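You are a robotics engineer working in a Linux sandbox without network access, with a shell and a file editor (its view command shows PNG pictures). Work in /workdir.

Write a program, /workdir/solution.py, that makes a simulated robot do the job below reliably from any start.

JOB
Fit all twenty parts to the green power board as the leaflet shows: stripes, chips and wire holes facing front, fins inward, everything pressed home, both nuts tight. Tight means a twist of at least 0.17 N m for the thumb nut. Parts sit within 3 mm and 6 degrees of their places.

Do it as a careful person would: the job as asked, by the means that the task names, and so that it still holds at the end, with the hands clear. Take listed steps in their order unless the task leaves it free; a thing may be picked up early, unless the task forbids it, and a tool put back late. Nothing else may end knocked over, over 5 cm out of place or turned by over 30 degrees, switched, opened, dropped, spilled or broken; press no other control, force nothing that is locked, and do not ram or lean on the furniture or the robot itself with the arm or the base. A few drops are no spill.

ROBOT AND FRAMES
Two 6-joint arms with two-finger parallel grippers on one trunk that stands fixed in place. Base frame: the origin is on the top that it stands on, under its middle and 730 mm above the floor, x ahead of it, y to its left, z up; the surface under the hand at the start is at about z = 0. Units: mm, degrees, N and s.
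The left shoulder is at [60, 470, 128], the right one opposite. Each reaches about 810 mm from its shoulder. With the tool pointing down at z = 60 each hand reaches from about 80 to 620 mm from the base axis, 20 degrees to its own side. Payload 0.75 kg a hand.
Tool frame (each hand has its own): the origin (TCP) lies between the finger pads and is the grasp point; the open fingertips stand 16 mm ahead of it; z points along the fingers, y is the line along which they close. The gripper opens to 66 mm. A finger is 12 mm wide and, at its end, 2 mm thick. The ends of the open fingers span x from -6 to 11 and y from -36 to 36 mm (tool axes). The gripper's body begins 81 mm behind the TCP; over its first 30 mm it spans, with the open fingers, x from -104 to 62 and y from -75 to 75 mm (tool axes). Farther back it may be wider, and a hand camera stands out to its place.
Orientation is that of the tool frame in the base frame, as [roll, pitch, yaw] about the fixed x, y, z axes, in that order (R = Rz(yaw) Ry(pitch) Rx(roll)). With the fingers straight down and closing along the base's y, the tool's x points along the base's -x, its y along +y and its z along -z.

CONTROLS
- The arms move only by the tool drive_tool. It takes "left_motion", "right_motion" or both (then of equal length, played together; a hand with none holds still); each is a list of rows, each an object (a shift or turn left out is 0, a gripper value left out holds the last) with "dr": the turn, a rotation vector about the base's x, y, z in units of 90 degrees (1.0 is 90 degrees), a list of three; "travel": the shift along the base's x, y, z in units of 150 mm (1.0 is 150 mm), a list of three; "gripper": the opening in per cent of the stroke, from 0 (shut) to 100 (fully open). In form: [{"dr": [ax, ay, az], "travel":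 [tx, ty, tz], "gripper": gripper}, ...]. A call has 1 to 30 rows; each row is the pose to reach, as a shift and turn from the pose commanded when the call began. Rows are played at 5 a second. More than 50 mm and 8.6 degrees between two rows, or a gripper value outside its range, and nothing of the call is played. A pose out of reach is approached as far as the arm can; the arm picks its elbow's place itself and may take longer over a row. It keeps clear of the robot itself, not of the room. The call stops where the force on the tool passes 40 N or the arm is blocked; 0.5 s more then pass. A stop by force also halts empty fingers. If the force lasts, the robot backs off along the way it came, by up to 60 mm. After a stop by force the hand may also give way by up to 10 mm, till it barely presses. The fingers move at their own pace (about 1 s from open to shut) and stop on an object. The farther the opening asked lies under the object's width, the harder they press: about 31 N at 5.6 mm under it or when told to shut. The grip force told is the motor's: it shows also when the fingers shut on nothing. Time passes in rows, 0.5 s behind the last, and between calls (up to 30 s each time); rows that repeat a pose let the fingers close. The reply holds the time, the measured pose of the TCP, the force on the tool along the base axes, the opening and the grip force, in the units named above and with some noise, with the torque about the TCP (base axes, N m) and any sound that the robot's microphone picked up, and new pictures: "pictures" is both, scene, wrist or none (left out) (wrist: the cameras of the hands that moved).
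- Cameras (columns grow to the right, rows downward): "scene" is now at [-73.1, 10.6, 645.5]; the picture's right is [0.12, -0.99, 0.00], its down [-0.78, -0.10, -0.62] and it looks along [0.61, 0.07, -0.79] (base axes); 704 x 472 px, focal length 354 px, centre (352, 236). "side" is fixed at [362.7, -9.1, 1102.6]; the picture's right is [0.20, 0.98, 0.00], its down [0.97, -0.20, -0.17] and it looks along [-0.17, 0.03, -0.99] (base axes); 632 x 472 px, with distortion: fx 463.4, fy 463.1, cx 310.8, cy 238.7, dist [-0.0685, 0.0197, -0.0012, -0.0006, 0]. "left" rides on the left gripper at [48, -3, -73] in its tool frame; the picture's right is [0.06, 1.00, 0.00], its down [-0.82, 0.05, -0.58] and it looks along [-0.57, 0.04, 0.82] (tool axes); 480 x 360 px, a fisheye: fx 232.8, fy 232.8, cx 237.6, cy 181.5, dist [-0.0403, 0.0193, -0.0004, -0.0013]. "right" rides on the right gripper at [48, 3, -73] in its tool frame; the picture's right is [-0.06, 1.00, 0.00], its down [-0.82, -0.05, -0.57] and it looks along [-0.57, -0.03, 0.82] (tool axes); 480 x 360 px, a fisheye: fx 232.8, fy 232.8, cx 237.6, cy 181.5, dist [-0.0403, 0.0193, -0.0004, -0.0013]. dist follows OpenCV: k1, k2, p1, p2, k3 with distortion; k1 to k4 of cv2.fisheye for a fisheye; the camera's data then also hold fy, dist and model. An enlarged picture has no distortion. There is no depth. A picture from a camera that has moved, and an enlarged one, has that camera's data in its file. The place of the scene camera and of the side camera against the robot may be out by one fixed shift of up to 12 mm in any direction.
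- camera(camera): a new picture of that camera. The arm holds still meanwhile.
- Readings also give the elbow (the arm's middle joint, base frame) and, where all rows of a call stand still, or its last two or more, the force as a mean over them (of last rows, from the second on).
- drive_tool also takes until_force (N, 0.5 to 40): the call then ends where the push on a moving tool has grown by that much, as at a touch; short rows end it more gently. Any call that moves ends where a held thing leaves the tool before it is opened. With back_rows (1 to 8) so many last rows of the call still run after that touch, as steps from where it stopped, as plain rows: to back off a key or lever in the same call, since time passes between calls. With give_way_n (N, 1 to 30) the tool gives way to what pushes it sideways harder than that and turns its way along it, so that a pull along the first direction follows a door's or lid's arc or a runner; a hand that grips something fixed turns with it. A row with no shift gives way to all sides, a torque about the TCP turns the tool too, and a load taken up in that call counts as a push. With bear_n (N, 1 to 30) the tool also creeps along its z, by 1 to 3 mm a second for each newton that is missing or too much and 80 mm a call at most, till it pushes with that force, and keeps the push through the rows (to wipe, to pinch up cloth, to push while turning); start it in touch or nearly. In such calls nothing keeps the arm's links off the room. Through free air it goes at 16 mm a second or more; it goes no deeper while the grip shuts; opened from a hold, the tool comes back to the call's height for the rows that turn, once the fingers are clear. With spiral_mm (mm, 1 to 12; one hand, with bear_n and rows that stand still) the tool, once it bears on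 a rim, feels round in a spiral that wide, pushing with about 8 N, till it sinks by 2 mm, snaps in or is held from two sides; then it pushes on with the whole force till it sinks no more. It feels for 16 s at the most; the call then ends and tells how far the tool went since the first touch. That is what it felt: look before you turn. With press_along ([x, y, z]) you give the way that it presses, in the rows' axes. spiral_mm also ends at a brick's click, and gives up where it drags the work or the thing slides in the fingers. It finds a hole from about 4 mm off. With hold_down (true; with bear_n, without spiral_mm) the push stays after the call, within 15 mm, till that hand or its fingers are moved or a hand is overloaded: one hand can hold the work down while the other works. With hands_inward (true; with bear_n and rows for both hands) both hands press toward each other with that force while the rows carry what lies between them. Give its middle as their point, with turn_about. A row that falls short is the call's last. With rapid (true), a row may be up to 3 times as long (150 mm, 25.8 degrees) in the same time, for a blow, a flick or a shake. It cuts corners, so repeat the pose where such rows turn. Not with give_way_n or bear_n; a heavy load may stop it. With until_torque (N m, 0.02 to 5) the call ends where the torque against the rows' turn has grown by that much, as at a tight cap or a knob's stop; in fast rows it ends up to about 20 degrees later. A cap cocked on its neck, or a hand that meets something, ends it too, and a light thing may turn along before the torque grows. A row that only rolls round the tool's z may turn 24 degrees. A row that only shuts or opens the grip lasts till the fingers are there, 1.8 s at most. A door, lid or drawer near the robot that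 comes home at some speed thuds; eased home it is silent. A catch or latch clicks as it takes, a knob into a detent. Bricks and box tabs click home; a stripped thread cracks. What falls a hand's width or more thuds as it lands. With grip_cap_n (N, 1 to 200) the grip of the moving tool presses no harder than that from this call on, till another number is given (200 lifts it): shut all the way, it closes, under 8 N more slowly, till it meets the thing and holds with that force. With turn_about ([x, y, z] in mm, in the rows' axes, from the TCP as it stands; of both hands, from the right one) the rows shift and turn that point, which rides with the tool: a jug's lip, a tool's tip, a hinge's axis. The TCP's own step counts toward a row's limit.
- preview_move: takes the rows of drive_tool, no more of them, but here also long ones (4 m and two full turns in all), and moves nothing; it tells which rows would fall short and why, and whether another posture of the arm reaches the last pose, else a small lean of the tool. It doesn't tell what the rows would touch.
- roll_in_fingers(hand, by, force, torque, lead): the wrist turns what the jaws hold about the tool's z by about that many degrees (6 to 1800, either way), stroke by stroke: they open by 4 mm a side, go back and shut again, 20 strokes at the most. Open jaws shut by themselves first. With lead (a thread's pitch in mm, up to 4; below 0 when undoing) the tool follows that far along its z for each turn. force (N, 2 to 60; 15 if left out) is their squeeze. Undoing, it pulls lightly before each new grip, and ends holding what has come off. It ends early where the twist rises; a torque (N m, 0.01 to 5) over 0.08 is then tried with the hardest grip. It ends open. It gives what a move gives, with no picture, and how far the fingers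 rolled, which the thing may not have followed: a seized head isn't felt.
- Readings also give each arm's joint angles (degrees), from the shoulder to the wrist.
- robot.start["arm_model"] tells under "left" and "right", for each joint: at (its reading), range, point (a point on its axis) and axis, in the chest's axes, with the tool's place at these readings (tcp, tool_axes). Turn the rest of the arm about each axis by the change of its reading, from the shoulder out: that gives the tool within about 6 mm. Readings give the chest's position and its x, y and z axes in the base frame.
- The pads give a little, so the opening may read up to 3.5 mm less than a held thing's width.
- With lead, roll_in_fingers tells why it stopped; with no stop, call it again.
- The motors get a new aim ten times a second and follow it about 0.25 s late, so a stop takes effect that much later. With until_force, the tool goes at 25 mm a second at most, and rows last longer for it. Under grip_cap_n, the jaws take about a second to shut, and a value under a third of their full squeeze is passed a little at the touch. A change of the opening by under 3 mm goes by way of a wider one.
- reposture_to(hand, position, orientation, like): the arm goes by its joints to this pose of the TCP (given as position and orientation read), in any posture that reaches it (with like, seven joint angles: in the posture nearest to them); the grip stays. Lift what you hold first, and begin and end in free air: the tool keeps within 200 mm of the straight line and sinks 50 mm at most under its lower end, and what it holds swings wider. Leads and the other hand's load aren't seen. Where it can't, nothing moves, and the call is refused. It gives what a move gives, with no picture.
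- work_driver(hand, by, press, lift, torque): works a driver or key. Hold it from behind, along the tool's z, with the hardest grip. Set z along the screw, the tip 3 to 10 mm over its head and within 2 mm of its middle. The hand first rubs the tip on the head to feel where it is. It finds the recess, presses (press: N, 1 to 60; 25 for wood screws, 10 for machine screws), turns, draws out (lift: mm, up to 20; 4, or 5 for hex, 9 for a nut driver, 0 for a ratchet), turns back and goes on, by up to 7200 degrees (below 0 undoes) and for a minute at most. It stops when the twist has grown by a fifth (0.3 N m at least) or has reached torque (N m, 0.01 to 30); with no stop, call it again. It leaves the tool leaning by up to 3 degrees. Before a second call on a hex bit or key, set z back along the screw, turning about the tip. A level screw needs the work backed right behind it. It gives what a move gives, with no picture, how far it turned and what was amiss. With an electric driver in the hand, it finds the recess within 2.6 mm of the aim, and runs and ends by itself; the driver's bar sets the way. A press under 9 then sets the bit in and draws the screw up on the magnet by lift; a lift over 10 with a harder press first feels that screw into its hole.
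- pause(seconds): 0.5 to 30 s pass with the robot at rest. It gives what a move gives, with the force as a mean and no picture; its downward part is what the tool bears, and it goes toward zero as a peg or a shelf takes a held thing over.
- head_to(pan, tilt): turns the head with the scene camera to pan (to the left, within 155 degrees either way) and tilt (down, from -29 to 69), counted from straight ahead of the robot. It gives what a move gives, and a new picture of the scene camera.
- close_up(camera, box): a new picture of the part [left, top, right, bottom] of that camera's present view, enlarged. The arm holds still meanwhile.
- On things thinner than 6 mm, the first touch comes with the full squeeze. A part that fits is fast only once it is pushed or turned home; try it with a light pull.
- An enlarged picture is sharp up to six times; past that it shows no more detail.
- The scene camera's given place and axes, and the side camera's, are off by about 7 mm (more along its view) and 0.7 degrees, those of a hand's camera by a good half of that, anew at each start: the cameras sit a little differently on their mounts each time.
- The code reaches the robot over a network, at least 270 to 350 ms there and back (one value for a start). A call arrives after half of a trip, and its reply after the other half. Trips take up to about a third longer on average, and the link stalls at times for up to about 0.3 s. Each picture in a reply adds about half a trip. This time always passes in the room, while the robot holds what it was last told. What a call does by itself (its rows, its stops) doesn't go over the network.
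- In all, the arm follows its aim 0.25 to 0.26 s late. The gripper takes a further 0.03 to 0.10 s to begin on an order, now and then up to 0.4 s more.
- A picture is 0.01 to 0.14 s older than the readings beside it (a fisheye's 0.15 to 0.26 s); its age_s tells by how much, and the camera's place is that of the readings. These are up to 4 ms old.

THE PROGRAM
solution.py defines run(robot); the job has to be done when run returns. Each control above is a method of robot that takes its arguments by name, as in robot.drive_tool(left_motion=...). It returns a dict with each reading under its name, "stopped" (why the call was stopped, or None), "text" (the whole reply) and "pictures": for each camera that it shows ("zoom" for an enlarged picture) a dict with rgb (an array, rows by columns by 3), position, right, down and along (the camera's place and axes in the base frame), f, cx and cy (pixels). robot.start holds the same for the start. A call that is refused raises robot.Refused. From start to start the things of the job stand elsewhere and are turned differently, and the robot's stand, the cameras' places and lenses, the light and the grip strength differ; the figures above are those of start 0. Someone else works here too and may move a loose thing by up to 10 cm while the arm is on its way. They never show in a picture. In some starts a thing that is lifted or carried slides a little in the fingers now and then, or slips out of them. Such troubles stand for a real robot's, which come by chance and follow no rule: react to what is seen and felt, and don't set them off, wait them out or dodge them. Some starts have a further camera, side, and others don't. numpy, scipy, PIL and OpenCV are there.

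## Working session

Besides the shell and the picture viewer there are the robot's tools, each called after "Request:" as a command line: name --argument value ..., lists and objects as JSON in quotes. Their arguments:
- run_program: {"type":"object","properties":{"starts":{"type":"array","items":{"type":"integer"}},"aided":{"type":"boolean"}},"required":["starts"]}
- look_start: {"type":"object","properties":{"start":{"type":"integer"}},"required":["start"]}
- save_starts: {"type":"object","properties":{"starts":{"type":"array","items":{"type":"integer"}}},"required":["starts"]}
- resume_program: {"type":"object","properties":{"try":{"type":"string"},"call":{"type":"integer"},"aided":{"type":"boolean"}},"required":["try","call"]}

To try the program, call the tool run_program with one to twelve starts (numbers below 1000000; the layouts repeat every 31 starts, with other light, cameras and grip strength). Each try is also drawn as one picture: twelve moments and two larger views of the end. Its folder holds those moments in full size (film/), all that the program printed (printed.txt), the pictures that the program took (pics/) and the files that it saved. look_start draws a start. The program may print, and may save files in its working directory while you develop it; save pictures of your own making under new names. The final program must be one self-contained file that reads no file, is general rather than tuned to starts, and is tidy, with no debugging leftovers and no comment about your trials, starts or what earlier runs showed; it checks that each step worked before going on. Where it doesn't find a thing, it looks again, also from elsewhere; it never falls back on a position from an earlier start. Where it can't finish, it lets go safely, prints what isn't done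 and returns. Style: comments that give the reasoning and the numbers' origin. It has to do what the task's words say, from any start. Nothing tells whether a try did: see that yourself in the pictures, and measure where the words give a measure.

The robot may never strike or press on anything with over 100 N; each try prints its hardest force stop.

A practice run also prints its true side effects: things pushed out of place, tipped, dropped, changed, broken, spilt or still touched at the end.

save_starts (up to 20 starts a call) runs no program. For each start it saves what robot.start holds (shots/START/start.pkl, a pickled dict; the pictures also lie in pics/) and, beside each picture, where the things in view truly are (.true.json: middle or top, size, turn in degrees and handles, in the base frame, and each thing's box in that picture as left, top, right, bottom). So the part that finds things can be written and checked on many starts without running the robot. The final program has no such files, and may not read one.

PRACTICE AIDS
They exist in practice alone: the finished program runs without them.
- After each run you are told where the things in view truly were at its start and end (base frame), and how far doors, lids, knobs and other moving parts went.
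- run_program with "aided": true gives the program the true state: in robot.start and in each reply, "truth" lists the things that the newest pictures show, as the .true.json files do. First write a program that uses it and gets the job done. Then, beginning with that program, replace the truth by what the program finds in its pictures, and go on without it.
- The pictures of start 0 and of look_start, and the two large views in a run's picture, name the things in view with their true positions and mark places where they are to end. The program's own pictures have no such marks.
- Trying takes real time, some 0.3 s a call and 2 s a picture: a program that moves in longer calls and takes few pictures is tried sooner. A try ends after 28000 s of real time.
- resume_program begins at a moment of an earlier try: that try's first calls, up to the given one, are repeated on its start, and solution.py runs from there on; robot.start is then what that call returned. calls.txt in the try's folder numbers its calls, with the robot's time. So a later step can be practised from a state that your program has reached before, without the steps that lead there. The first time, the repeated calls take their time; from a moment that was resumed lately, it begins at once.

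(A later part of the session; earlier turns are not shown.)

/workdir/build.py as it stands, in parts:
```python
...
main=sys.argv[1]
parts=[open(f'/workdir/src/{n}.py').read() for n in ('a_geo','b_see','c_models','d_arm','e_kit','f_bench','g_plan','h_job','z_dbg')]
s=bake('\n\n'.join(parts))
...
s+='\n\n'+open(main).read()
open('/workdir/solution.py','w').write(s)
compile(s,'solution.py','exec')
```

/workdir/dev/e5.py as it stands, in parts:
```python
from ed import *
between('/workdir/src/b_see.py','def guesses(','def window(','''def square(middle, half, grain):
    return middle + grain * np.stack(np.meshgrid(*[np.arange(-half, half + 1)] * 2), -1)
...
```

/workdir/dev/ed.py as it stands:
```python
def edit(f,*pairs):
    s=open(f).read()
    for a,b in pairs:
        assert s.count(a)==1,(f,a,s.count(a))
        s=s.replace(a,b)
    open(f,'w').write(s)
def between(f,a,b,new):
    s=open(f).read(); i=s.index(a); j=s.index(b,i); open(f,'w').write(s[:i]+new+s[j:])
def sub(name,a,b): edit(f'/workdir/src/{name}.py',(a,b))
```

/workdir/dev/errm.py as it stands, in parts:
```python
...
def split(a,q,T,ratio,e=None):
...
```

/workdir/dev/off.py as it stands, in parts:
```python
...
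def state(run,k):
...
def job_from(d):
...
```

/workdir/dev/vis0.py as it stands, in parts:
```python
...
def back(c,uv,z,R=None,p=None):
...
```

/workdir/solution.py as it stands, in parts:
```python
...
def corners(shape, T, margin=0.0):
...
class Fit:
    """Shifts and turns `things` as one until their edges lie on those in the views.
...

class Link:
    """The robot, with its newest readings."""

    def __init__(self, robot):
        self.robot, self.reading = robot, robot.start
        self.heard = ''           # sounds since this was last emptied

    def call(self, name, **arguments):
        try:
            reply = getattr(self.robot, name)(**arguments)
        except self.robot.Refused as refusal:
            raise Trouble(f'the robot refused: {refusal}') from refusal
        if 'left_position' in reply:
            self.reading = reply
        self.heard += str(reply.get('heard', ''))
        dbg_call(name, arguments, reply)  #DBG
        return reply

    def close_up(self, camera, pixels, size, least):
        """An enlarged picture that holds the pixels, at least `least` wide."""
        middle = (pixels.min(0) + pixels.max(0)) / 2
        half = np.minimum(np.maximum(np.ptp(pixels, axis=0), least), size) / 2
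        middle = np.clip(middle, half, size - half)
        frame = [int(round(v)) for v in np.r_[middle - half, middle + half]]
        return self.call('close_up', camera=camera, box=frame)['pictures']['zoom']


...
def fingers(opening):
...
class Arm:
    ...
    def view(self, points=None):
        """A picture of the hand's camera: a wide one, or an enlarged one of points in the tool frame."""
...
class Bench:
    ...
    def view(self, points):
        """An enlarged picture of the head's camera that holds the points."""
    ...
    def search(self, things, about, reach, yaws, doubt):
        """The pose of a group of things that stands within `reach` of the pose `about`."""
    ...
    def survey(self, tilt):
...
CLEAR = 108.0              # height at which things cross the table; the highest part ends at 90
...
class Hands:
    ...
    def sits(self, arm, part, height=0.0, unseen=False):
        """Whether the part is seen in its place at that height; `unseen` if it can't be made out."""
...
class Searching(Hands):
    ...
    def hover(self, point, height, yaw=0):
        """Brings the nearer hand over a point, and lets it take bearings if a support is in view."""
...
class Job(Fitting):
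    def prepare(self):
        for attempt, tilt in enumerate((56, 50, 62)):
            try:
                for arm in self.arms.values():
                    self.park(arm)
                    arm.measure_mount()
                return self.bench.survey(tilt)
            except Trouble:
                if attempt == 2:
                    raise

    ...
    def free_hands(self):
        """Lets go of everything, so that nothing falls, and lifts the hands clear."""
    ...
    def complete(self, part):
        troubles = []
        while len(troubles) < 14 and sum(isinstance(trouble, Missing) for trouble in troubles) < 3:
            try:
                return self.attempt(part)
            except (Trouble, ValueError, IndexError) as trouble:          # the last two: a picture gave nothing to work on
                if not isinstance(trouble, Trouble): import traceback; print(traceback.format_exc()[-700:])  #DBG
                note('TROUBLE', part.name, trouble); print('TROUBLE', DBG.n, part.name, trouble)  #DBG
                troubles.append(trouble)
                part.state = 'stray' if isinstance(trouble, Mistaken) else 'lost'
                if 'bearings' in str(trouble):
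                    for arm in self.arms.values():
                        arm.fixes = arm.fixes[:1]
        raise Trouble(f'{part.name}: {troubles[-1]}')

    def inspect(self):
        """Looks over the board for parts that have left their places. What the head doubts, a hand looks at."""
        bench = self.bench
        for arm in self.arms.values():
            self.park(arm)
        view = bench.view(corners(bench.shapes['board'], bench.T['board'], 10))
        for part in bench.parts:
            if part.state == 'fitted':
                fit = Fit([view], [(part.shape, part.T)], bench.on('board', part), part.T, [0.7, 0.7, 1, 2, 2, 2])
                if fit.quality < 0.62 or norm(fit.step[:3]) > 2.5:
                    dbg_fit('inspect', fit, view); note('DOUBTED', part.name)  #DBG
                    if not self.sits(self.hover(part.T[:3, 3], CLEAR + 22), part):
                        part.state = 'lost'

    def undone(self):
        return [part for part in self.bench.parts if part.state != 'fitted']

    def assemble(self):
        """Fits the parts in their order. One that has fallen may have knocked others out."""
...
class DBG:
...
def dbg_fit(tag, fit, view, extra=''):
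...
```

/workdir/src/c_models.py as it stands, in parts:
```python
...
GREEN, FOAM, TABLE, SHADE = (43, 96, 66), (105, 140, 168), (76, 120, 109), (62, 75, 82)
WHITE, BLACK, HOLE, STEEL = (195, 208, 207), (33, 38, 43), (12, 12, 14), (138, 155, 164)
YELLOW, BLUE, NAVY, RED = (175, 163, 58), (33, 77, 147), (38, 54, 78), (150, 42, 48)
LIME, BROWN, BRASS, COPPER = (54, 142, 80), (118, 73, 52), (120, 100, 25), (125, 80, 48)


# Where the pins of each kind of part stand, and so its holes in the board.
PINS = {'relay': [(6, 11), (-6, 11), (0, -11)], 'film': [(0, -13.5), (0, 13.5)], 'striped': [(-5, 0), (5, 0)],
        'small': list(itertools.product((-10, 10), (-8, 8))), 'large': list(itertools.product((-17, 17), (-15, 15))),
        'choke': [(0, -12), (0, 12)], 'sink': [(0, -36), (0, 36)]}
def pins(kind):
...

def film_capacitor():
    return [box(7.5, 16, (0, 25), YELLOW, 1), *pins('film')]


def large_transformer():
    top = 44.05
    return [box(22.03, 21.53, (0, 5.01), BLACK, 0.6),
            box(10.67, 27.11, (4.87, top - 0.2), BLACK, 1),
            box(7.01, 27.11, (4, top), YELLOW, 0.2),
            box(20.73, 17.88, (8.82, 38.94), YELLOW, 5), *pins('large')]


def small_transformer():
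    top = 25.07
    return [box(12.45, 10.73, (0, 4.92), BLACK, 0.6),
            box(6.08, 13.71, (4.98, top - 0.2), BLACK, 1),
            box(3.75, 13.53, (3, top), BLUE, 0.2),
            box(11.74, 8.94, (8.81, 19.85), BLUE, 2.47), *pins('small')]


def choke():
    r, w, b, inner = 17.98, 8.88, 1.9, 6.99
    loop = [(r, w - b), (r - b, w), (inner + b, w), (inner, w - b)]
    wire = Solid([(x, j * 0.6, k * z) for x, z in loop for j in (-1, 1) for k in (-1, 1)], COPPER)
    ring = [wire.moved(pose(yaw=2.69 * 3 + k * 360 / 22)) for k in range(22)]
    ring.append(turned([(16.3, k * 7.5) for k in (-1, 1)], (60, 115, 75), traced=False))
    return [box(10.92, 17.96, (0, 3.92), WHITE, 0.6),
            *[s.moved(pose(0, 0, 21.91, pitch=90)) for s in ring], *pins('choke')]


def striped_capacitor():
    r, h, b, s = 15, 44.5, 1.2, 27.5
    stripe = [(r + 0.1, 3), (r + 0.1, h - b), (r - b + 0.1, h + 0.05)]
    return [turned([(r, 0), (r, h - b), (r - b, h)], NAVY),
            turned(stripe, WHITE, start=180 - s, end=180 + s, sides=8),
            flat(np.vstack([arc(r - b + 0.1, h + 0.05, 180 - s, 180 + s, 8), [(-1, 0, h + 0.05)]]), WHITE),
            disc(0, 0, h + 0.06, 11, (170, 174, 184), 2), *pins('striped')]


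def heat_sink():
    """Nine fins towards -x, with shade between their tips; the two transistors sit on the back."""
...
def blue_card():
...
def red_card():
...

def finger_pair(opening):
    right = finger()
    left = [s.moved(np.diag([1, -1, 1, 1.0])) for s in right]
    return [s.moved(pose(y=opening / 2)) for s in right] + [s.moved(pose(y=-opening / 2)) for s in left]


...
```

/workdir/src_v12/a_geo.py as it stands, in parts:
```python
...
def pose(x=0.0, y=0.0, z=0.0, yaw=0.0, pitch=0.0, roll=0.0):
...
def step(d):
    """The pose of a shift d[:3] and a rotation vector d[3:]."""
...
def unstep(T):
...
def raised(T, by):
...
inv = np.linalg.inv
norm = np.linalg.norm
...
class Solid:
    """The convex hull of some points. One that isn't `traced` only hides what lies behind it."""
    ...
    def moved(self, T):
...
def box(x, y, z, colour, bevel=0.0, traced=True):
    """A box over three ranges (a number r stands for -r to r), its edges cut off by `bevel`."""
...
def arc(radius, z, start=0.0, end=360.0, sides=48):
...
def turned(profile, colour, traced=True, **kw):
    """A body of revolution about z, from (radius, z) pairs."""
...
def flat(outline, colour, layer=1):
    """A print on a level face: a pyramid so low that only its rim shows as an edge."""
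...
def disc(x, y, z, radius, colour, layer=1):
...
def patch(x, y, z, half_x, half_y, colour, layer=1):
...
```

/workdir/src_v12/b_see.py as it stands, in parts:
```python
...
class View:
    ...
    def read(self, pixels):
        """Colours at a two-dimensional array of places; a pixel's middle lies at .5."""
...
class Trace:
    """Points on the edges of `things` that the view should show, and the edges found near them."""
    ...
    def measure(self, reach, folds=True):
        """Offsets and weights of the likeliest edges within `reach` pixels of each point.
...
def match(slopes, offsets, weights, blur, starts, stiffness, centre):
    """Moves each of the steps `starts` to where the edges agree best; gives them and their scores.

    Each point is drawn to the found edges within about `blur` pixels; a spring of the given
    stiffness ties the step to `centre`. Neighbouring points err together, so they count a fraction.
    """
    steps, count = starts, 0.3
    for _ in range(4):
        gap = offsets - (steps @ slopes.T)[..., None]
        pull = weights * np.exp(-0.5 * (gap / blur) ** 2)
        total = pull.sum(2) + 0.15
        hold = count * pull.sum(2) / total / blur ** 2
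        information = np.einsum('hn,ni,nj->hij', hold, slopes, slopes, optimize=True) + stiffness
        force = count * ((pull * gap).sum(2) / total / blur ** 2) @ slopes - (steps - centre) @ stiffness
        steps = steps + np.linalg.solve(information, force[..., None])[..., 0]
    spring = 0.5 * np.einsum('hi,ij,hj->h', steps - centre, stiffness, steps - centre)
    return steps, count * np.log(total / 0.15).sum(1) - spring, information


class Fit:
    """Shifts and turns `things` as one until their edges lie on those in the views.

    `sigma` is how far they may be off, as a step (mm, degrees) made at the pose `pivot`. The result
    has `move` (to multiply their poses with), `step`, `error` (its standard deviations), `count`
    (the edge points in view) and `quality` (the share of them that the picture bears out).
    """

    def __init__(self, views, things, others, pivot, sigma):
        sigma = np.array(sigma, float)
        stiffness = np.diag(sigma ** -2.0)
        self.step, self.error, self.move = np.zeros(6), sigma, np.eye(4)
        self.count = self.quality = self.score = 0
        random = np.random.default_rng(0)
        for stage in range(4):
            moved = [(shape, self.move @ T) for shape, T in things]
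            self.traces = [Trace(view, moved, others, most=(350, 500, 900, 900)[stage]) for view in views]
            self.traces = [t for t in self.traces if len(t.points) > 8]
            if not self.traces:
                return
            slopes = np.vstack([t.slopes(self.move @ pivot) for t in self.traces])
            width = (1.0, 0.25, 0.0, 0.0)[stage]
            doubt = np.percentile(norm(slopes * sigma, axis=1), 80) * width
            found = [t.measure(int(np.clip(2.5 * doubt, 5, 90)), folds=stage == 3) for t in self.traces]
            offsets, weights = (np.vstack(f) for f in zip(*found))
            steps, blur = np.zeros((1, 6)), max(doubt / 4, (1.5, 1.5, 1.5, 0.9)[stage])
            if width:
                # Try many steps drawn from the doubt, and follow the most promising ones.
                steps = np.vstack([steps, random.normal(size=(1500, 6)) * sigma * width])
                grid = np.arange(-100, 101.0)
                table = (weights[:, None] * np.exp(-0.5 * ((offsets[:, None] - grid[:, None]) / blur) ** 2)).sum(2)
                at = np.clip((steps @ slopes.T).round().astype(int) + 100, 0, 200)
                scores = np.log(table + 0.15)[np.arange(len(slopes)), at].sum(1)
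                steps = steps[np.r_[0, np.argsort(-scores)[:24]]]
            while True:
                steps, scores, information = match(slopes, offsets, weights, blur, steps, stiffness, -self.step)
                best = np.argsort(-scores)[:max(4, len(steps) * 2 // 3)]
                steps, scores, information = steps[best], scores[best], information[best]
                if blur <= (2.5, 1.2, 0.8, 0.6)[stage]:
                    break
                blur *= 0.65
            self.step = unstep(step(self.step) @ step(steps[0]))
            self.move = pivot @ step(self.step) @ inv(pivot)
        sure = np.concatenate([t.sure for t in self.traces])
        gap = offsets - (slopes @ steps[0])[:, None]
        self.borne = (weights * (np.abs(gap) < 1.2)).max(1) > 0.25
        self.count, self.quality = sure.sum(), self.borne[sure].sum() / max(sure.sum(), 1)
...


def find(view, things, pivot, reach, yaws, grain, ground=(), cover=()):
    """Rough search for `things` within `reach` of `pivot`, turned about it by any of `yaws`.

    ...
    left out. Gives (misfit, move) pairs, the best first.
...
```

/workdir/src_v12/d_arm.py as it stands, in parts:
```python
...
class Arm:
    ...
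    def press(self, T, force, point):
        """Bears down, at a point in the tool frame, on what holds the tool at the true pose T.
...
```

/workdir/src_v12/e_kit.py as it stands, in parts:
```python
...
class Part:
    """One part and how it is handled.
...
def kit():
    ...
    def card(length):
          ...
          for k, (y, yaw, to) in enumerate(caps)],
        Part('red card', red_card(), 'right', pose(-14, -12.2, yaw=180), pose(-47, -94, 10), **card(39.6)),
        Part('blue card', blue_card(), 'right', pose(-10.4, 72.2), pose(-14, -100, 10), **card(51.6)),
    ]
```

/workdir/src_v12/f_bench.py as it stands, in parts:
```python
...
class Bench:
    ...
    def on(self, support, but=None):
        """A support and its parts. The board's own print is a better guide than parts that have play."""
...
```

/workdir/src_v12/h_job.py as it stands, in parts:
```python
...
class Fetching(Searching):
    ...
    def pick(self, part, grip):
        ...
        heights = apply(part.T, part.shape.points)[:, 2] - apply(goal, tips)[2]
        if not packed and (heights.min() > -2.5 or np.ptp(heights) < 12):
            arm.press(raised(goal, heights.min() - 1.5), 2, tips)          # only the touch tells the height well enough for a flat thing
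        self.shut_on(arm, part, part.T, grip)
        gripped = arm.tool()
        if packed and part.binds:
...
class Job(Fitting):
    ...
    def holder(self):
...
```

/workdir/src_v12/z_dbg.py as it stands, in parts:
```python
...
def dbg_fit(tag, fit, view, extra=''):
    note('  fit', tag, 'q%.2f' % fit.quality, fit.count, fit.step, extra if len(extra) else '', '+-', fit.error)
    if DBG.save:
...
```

```bash
cd /workdir; cp src/c_models.py tmp/c_models_old.py; python - <<'E'
s=open('src/c_models.py').read()
i=s.index('def film_capacitor():')
s=s[:i]+'''def film_capacitor():
    return [box(7.5, 16, (0, 25), YELLOW, 1), *pins('film')]


def large_transformer():
    """Foot, core, the tape round the core, and the winding."""
    return [box(22, 21.5, (0, 5), BLACK, 0.6), box(10.7, 27.1, (4.9, 43.85), BLACK, 1), box(7, 27.1, (4, 44.05), YELLOW, 0.2),
            box(20.7, 17.9, (8.8, 38.9), YELLOW, 5), *pins('large')]


def small_transformer():
    return [box(12.45, 10.7, (0, 4.9), BLACK, 0.6), box(6.1, 13.7, (5, 24.85), BLACK, 1), box(3.75, 13.5, (3, 25.05), BLUE, 0.2),
            box(11.7, 8.9, (8.8, 19.85), BLUE, 2.5), *pins('small')]


def choke():
    """22 turns of wire on an upright ring."""
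    loop = [(18, 7), (16.1, 8.9), (8.9, 8.9), (7, 7)]
    wire = Solid([(x, j * 0.6, k * z) for x, z in loop for j in (-1, 1) for k in (-1, 1)], COPPER)
    ring = [wire.moved(pose(yaw=8.1 + k * 360 / 22)) for k in range(22)]
    ring.append(turned([(16.3, -7.5), (16.3, 7.5)], (60, 115, 75), traced=False))
    return [box(10.9, 18, (0, 3.9), WHITE, 0.6), *[s.moved(pose(0, 0, 21.9, pitch=90)) for s in ring], *pins('choke')]


def striped_capacitor():
    """The stripe faces -x and runs over the rim of the top."""
    r, h, bevel, half_angle = 15, 44.5, 1.2, 27.5
    stripe, angles = [(r + 0.1, 3), (r + 0.1, h - bevel), (r - bevel + 0.1, h + 0.05)], (180 - half_angle, 180 + half_angle)
    return [turned([(r, 0), (r, h - bevel), (r - bevel, h)], NAVY),
            turned(stripe, WHITE, start=angles[0], end=angles[1], sides=8),
            flat(np.vstack([arc(*stripe[-1], *angles, 8), [(-1, 0, h + 0.05)]]), WHITE),
            disc(0, 0, h + 0.06, 11, (170, 174, 184), 2), *pins('striped')]


def heat_sink():
    """Nine fins towards -x, with shade between their tips; the two transistors sit on the back."""
    half, h, thick = 45, 41.75, 1.6
    lows = np.linspace(0.25, h - thick, 9)
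    return [box((6, 12), half, (lows[0], h), STEEL, 0.3), box((-11, 6), half - 0.3, (1, 41), SHADE, traced=False),
            *[box((-12, 6 if k in (0, 8) else -11), half, (z, z + thick), STEEL) for k, z in enumerate(lows)],
            *[box((12, 17), (k * 14, k * 30), (12, 33.8), BLACK, 0.6) for k in (-1, 1)], *pins('sink')]


def fan():
    return [box(25, 7.5, (0, 50), BLACK), *[disc(0, 0, 7.5, 9, WHITE).moved(pose(0, 0, 25, roll=r)) for r in (-90, 90)]]


def clamp_bar():
    return [box(20, 46, (0, 9), BROWN), *[disc(0, y, 9, 3, HOLE) for y in (-30, 30)]]


def thumb_nut():
    return [turned([(11.5, 5.5), (11.5, 15.2), (10.9, 15.8)], BLACK), turned([(7, 0), (7, 5.5)], BLACK),
            disc(0, 0, 15.8, 2.9, HOLE), disc(0, 0, 0, 2.9, HOLE).moved(pose(roll=180))]


def fuse():
    """Its frame lies in the middle of its axis."""
    caps = [turned([(5.15, k * 10.5), (5.15, k * 18.1), (4.25, k * 19)], STEEL) for k in (-1, 1)]
    tube = turned([(4.8, -10.5), (4.8, 10.5)], (200, 195, 175))
    return [s.moved(pose(roll=90)) for s in (tube, *caps)]


def terminal_block():
    """The wire holes face -x."""
    holes = [patch(0, y, 7, 3.1, 2.3, HOLE).moved(pose(0, 0, 7, pitch=-90)) for y in (-7.62, 0, 7.62)]
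    screws = [disc(0, y, 16.1, 2.4, STEEL) for y in (-7.62, 0, 7.62)]
    return [box(7, 12, (0, 16), LIME, 0.8), box(4, 9.5, (-8, 0), LIME), *holes, *screws]


def plug_in_card(colour, half_length, half_tab, chip):
    """A plate, the tab that goes into the slot, and a chip on the -x side."""
    return [box(0.87, half_length, (0, 36.3), colour, 0.2), box(0.87, half_tab, (-8, 0), colour),
            box((-4.06, -0.87), chip, (17.4, 25.6), BLACK, 0.5)]


def board_print():
    """The white outlines of the parts' places, and the tinned rings round their holes."""
    solids, line = [], 0.4

    def pads(x, y, kind):
        for dx, dy in PINS[kind]:
            solids.extend([disc(x + dx, y + dy, 0, 3, (165, 170, 170), 3), disc(x + dx, y + dy, 0, 1.35, HOLE, 4)])

    for y in (115, 73, 31, -11):
        solids += [disc(-70, y, 0, 15.8 + line, WHITE), flat(arc(15.8 - line, 0, -127, 127, 32) + (-70, y, 0), GREEN, 2)]
        pads(-70, y, 'striped')
    for kind, x, y, half_x, half_y in (
            ('film', -22, 100, 8.3, 16.8), ('film', -22, 42, 8.3, 16.8), ('sink', 26, 60, 12.8, 45.8), ('sink', 74, 60, 12.8, 45.8),
            ('small', -12, -16, 13.3, 14.3), ('large', 62, -36, 22.8, 27.8), ('choke', 74, -109, 11.8, 18.8),
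            ('relay', 28, -109, 10.8, 15.8)):
        solids += [patch(x, y, 0, half_x + line, half_y + line, WHITE), patch(x, y, 0, half_x - line, half_y - line, GREEN, 2)]
        pads(x, y, kind)
    return solids


def board_fittings():
    """The two posts, the fan's guides, the three sockets and the fuse's clips."""
    post = [turned([(4.2, 0), (4.2, 39)], BRASS, sides=6), turned([(2.5, 39), (2.5, 60), (1.75, 61.75), (0.1, 62.5)], WHITE, sides=16)]
    solids = [s.moved(pose(50, y)) for y in (30, 90) for s in post]
    for k in (-1, 1):
        guide = [box((k * 25.7, k * 28.7), 11, (0, 17.4), WHITE)]
        guide += [box((k * 19.2, k * 25.7), (j * 8.2, j * 11), (0, 17.4), WHITE) for j in (-1, 1)]
        solids += [s.moved(pose(50, 125)) for s in guide]
    for x, y, outside, slot, colour in ((-14, -100, (5, 26), (1.3, 21.5), WHITE), (-47, -94, (5, 20), (1.3, 15.5), WHITE),
                                        (-80, -118, (7.5, 13), (4.3, 9.8), LIME)):
        solids += [box(*outside, (0, 10), colour).moved(pose(x, y)), patch(x, y, 10, *slot, 0.4 * np.array(colour))]
    for k in (-1, 1):
        clip = [box((j * 5.4, j * 7.4), (k * 11.7, k * 17.3), (0, 12), BRASS, 0.4) for j in (-1, 1)]
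        clip += [box(6, (k * 11.7, k * 17.3), (0, 4), BRASS), box(2.9, (k * 20.1, k * 22), (0, 10), BRASS, 0.4)]
        solids += [s.moved(pose(-82, -64)) for s in clip]
    return solids


def board():
    """The board in its jig, which has a label in front and a clamp at either side."""
    jig = [box(106, 146, (-10, -2), (60, 62, 68), traced=False), box(117, 159, (-22, -11), JIG, traced=False),
           box((-139, -117), 150, (-22, -21.5), WHITE, traced=False)]
    for k in (-1, 1):
        jig += [box(11, (k * 136, k * 158), (-10, 8), JIG, traced=False),
                turned([(8, 8), (8, 12)], RED, traced=False, sides=12).moved(pose(0, k * 147))]
    return [box(100, 140, (-1.6, 0), GREEN), *jig, *board_print(), *board_fittings()]


def finger():
    """The finger on the tool's +y side with the grip shut: a wedge that meets the other at its tip."""
    tip = [(7.9, 0, 16), (-2.65, 0, 16)]
    root = [(x, y, -25) for x in (15.3, -16.4) for y in (3.6, 19.7)]
    knuckle = turned([(12, 6.5), (12, 28)], BLACK, traced=False, sides=16).moved(pose(13.5, 0, -49, roll=-90))
    outline = ((16.5, 3.3, -24), (-17, 3.3, -24), (21, 6, -60), (-30, 6, -55), (21, 6, -80), (-21, 6, -80))
    shank = Solid([(x, y, z) for x, inner, z in outline for y in (inner, 20 if z > -30 else 36)], BLACK, traced=False)
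    return [Solid(tip + root, BLACK), knuckle, shank]


'''+s[s.index('def finger_pair(opening):'):]
s=s.replace('''LIME, BROWN, BRASS, COPPER = (54, 142, 80), (118, 73, 52), (120, 100, 25), (125, 80, 48)

''','''LIME, BROWN, BRASS, COPPER = (54, 142, 80), (118, 73, 52), (120, 100, 25), (125, 80, 48)
JIG = (105, 112, 125)
''')
open('src/c_models.py','w').write(s)
s=open('src/e_kit.py').read()
s=s.replace("Part('red card', red_card(), 'right', pose(-14, -12.2, yaw=180), pose(-47, -94, 10), **card(39.6)),",
"Part('red card', plug_in_card(RED, 19.8, 15, (-4.9, 10.8)), 'right', pose(-14, -12.2, yaw=180), pose(-47, -94, 10),\n             **card(39.6)),")
s=s.replace("Part('blue card', blue_card(), 'right', pose(-10.4, 72.2), pose(-14, -100, 10), **card(51.6)),",
"Part('blue card', plug_in_card(BLUE, 25.8, 21, (-6.3, 14.1)), 'right', pose(-10.4, 72.2), pose(-14, -100, 10),\n             **card(51.6)),")
open('src/e_kit.py','w').write(s)
E
cat > tmp/cmp.py <<'E'
import numpy as np
from scipy.spatial.distance import cdist
def load(f):
    g={}; exec(open('/workdir/src/a_geo.py').read(),g); exec(open(f).read(),g); return g
a,b=load('/workdir/tmp/c_models_old.py'),load('/workdir/src/c_models.py')
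b['red_card']=lambda:b['plug_in_card'](b['RED'],19.8,15,(-4.9,10.8)); b['blue_card']=lambda:b['plug_in_card'](b['BLUE'],25.8,21,(-6.3,14.1))
for n in 'relay film_capacitor large_transformer small_transformer choke striped_capacitor heat_sink fan clamp_bar thumb_nut fuse terminal_block red_card blue_card board finger'.split():
    A,B=a[n](),b[n](); worst=0
    for s in A:
        worst=max(worst,min(max(cdist(s.points,t.points).min(0).max(),cdist(s.points,t.points).min(1).max()) for t in B if np.allclose(t.colour,s.colour) and t.traced==s.traced))
    print(n,len(A),len(B),round(worst,3))
E
python tmp/cmp.py; head -5 dev/lib.py
```

```text
relay 21 21 0
film_capacitor 3 3 0
large_transformer 8 8 0.054
small_transformer 8 8 0.099
choke 26 26 0.049
striped_capacitor 6 6 0
heat_sink 15 15 0
fan 3 3 0
clamp_bar 3 3 0
thumb_nut 4 4 0.0
fuse 3 3 0
terminal_block 8 8 0.033
red_card 3 3 0.126
blue_card 3 3 0.108
board 114 114 0
finger 3 3 0.036
import json, os, sys, pickle, glob
import numpy as np
from PIL import Image, ImageDraw
PF='/workdir/dev/params.json'
PV=json.load(open(PF)) if os.path.exists(PF) else {}
```

```bash
cd /workdir; cat > src/a_doc.py <<'E'
"""Fits the twenty parts of the power board kit, in the leaflet's order.

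The arms' own readings are far too rough for pins in holes, so everything is done by sight:

1. The head finds the board and the two foam mats by fitting models of them to its pictures.
2. Before each pick and each fitting, the hand's camera looks at the mat or the board to learn where
   the hand truly is, and at the part to learn how it lies or how it sits in the fingers.
3. The part is lowered into its holes, pressed home, and looked at once the fingers have let go.
   A nut is run down with strokes of the wrist till the twist is high enough.
4. A part that isn't where it should be, because it was moved or has slipped, is searched for and
   picked up as it lies. If need be it is turned upright by handing it from one hand to the other.
"""
E
cat > src/i_run.py <<'E'
def run(robot):
    job = Job(robot)
    try:
        job.prepare()
        DBG.views = True  #DBG
        job.assemble()
    except SETBACKS as trouble:
        print('Stopped:', trouble)
    for _ in range(3):
        with contextlib.suppress(*SETBACKS):
            job.free_hands()
            break
    dbg_fit('end', Fit([], [], [], np.eye(4), [1] * 6), job.bench.view(corners(job.bench.shapes['board'], job.bench.T['board'], 10)))  #DBG
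    if job.undone():
        print('Not fitted:', ', '.join(part.name for part in job.undone()))
    else:
        print('All twenty parts are fitted.')
E
cp src/i_run.py exp/full.py
cat > dev/edit3.py <<'E'
from ed import *
sub('d_arm', '''class Link:
''', '''SETBACKS = (Trouble, ValueError, IndexError)          # the last two arise where a picture gives nothing to work on


class Link:
''')
sub('h_job', '''            except (Trouble, ValueError, IndexError) as trouble:          # the last two: a picture gave nothing to work on
''', '''            except SETBACKS as trouble:
''')
sub('h_job', '''                return self.bench.survey(tilt)
            except Trouble:
''', '''                return self.bench.survey(tilt)
            except SETBACKS:
''')
sub('h_job', '''                    if not self.sits(self.hover(part.T[:3, 3], CLEAR + 22), part):
                        part.state = 'lost'
''', '''                    part.state = 'lost'
                    with contextlib.suppress(*SETBACKS):
                        if self.sits(self.hover(part.T[:3, 3], CLEAR + 22), part):
                            part.state = 'fitted'
''')
E
cd dev; python edit3.py; cd ..; cat > tidy.py <<'E'
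"""tidy.py: writes solution.py without the #DBG lines, and lists names that nothing uses."""
import ast, re, collections
names=('a_geo','b_see','c_models','d_arm','e_kit','f_bench','g_plan','h_job','i_run')
def strip(n):
    s=''.join(l for l in open(f'/workdir/src/{n}.py') if not l.rstrip().endswith('#DBG'))
    return re.sub(r'\n\n\n+(?= )','\n\n',s).strip('\n')+'\n'
s=open('/workdir/src/a_doc.py').read()+'\n'+'\n\n'.join(map(strip,names))
open('/workdir/solution.py','w').write(s)
tree=ast.parse(s)
loads=collections.Counter(); stores=set()
for n in ast.walk(tree):
    if isinstance(n,ast.Name): (loads.update([n.id]) if isinstance(n.ctx,ast.Load) else stores.add(n.id))
    elif isinstance(n,ast.Attribute): (loads.update([n.attr]) if isinstance(n.ctx,ast.Load) else stores.add(n.attr))
    elif isinstance(n,(ast.FunctionDef,ast.ClassDef)): stores.add(n.name)
    elif isinstance(n,ast.arg): stores.add(n.arg)
    elif isinstance(n,ast.alias): stores.add((n.asname or n.name))
    elif isinstance(n,ast.ExceptHandler) and n.name: stores.add(n.name)
print('unused:',sorted(x for x in stores if not loads[x]))
import builtins
print('undefined:',sorted({n.id for n in ast.walk(tree) if isinstance(n,ast.Name) and n.id not in stores and not hasattr(builtins,n.id)}))
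for f in ast.walk(tree):
    if isinstance(f,ast.FunctionDef):
        st={n.id for n in ast.walk(f) if isinstance(n,ast.Name) and isinstance(n.ctx,ast.Store)}|{a.arg for a in f.args.args}
        ld={n.id for n in ast.walk(f) if isinstance(n,ast.Name) and isinstance(n.ctx,ast.Load)}
        if st-ld-{'_','self'}: print('  in',f.name,st-ld-{'_','self'})
L=s.split('\n'); print(len(L),'lines; longest',max(map(len,L)),'; over 135:',[k+1 for k,l in enumerate(L) if len(l)>135])
print([l for l in L if re.search(r'DBG|dbg|note\(|start \d|trial|run \d',l)])
E
python tidy.py
```

```text
unused: ['_', '__init__', 'holder', 'run']
undefined: []
2313 lines; longest 137 ; over 135: [1980]
[]
```

```bash
cd /workdir; grep -n "\.error\b\|\.score\b\|\.source\b\|\.edge\b\|\.share\b\|\.borne\b\|\.traces\b\|Fit(\[[a-z]*, " solution.py | cut -c1-150; sed -n 1980p solution.py; grep -n "holder" src/*.py exp/full*.py; awk 'length>125' solution.py | wc -l
```

```text
273:        eye, ends, self.source = view.T[:3, 3], [], []
279:            self.source.append(shown)
301:        self.edge, self.share = edge[keep], share[keep]
367:        self.step, self.error, self.move = np.zeros(6), sigma, np.eye(4)
368:        self.count = self.quality = self.score = 0
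372:            self.traces = [Trace(view, moved, others, most=(350, 500, 900, 900)[stage]) for view in views]
373:            self.traces = [t for t in self.traces if len(t.points) > 8]
374:            if not self.traces:
376:            slopes = np.vstack([t.slopes(self.move @ pivot) for t in self.traces])
379:            found = [t.measure(int(np.clip(2.5 * doubt, 5, 90)), folds=stage == 3) for t in self.traces]
399:        sure = np.concatenate([t.sure for t in self.traces])
401:        self.borne = (weights * (np.abs(gap) < 1.2)).max(1) > 0.25
402:        self.count, self.quality = sure.sum(), self.borne[sure].sum() / max(sure.sum(), 1)
403:        self.error, self.score = np.sqrt(np.diag(inv(information[0]))), scores[0]
1007:        error = self.error(q)
1014:            error = self.error(q) if q is not None else self.fixes[-1][1] if self.fixes else np.zeros(9)
            arm.press(raised(goal, heights.min() - 1.5), 2, tips)          # only the touch tells the height well enough for a flat thing
src/h_job.py:568:    def holder(self):
22
```

```bash
cd /workdir; cat > dev/edit4.py <<'E'
from ed import *
import re,glob
sub('b_see','eye, ends, self.source = view.T[:3, 3], [], []','eye, ends = view.T[:3, 3], []')
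sub('b_see','            self.source.append(shown)\n','')
sub('b_see','        self.edge, self.share = edge[keep], share[keep]\n','')
sub('b_see','    return steps, count * np.log(total / 0.15).sum(1) - spring, information\n','    return steps, count * np.log(total / 0.15).sum(1) - spring\n')
between('/workdir/src/b_see.py','class Fit:','def find(view','''class Fit:
    """Shifts and turns `things` as one until their edges lie on those in the view; `others` may hide them.

    `sigma` is how far they may be off, as a step (mm, degrees) made at the pose `pivot`. The result
    has `move` (to multiply their poses with), `step`, `count` (the edge points in view) and
    `quality` (the share of them that the picture bears out: 0.7 to 1 for a true fit, under 0.5 by chance).
    """

    def __init__(self, view, things, others, pivot, sigma):
        sigma = np.array(sigma, float)
        stiffness, random = np.diag(sigma ** -2.0), np.random.default_rng(0)
        self.step, self.move = np.zeros(6), np.eye(4)
        self.count = self.quality = 0
        # Four stages from coarse to fine: edge points, share of the doubt that is searched, first and last blur in pixels.
        for most, width, first, last in ((350, 1, 1.5, 2.5), (500, 0.25, 1.5, 1.2), (900, 0, 1.5, 0.8), (900, 0, 0.9, 0.6)):
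            trace = Trace(view, [(shape, self.move @ T) for shape, T in things], others, most=most)
            self.traces = [trace]  #DBG
            if len(trace.points) <= 8:
                return
            slopes = trace.slopes(self.move @ pivot)
            doubt = np.percentile(norm(slopes * sigma, axis=1), 80) * width
            offsets, weights = trace.measure(int(np.clip(2.5 * doubt, 5, 90)), folds=first < 1)
            steps, blur = np.zeros((1, 6)), max(doubt / 4, first)
            if width:
                # Try many steps drawn from the doubt, and follow the most promising ones.
                steps = np.vstack([steps, random.normal(size=(1500, 6)) * sigma * width])
                grid = np.arange(-100, 101.0)
                table = (weights[:, None] * np.exp(-0.5 * ((offsets[:, None] - grid[:, None]) / blur) ** 2)).sum(2)
                at = np.clip((steps @ slopes.T).round().astype(int) + 100, 0, 200)
                scores = np.log(table + 0.15)[np.arange(len(slopes)), at].sum(1)
                steps = steps[np.r_[0, np.argsort(-scores)[:24]]]
            while True:
                steps, scores = match(slopes, offsets, weights, blur, steps, stiffness, -self.step)
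                steps = steps[np.argsort(-scores)[:max(4, len(steps) * 2 // 3)]]
                if blur <= last:
                    break
                blur *= 0.65
            self.step = unstep(step(self.step) @ step(steps[0]))
            self.move = pivot @ step(self.step) @ inv(pivot)
        borne = (weights * (np.abs(offsets - (slopes @ steps[0])[:, None]) < 1.2)).max(1) > 0.25
        self.borne = borne  #DBG
        self.count = trace.sure.sum()
        self.quality = borne[trace.sure].sum() / max(self.count, 1)


''')
sub('h_job','''    def holder(self):
        return next((arm for arm in self.arms.values() if arm.held), None)

''','')
sub('h_job','''        if not packed and (heights.min() > -2.5 or np.ptp(heights) < 12):
            arm.press(raised(goal, heights.min() - 1.5), 2, tips)          # only the touch tells the height well enough for a flat thing
''','''        if not packed and (heights.min() > -2.5 or np.ptp(heights) < 12):
            # Only the touch tells the height well enough for a flat thing.
            arm.press(raised(goal, heights.min() - 1.5), 2, tips)
''')
sub('z_dbg',", '+-', fit.error)",")")
for f in glob.glob('/workdir/src/*.py')+['/workdir/exp/fulldrop.py']:
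    s=open(f).read(); t=re.sub(r'Fit\(\[(view|close)\], ',r'Fit(\1, ',s)
    t=t.replace("dbg_fit('end', Fit([], [], [], np.eye(4), [1] * 6), job.bench.view(corners(job.bench.shapes['board'], job.bench.T['board'], 10)))","dbg_end(job)")
    open(f,'w').write(t)
open('/workdir/src/z_dbg.py','a').write('''def dbg_end(job):
    import types
    dbg_fit('end', types.SimpleNamespace(quality=0, count=0, step=0), job.bench.view(corners(job.bench.shapes['board'], job.bench.T['board'], 10)))
''')
E
cat > dev/tfit.py <<'E'
from off import *
old={}
for f in ('a_geo','b_see'): exec(open(f'/workdir/src_v12/{f}.py').read(),old)
job=job_from(state('041_start12',0)); b=job.bench
for v in b.first_views[:3]:
    for s in b.T:
        a=old['Fit']([v],b.on(s),[],b.T[s],[3,3,3,1,1,2]); c=Fit(v,b.on(s),[],b.T[s],[3,3,3,1,1,2])
        print(s,a.count,c.count,round(a.quality,3),round(c.quality,3),np.abs(a.step-c.step).max())
E
cd dev; python edit4.py; python tfit.py; cd ..; cp src/i_run.py exp/full.py; grep -n "Fit(\[" src/*.py; python tidy.py
```

```text
board 417 417 0.875 0.875 0.0
left 696 696 0.649 0.649 0.0
right 0 0 0 0 0.0
board 486 486 0.889 0.889 0.0
left 409 409 0.704 0.704 0.0
right 554 554 0.857 0.857 0.0
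board 0 0 0 0 0.0
left 0 0 0 0 0.0
right 570 570 0.851 0.851 0.0
unused: ['_', '__init__', 'run']
undefined: []
2302 lines; longest 135 ; over 135: []
[]
```

```bash
cd /workdir; rm -rf src_v13; cp -r src src_v13; python build.py exp/full.py
```

```text
(no output)
```

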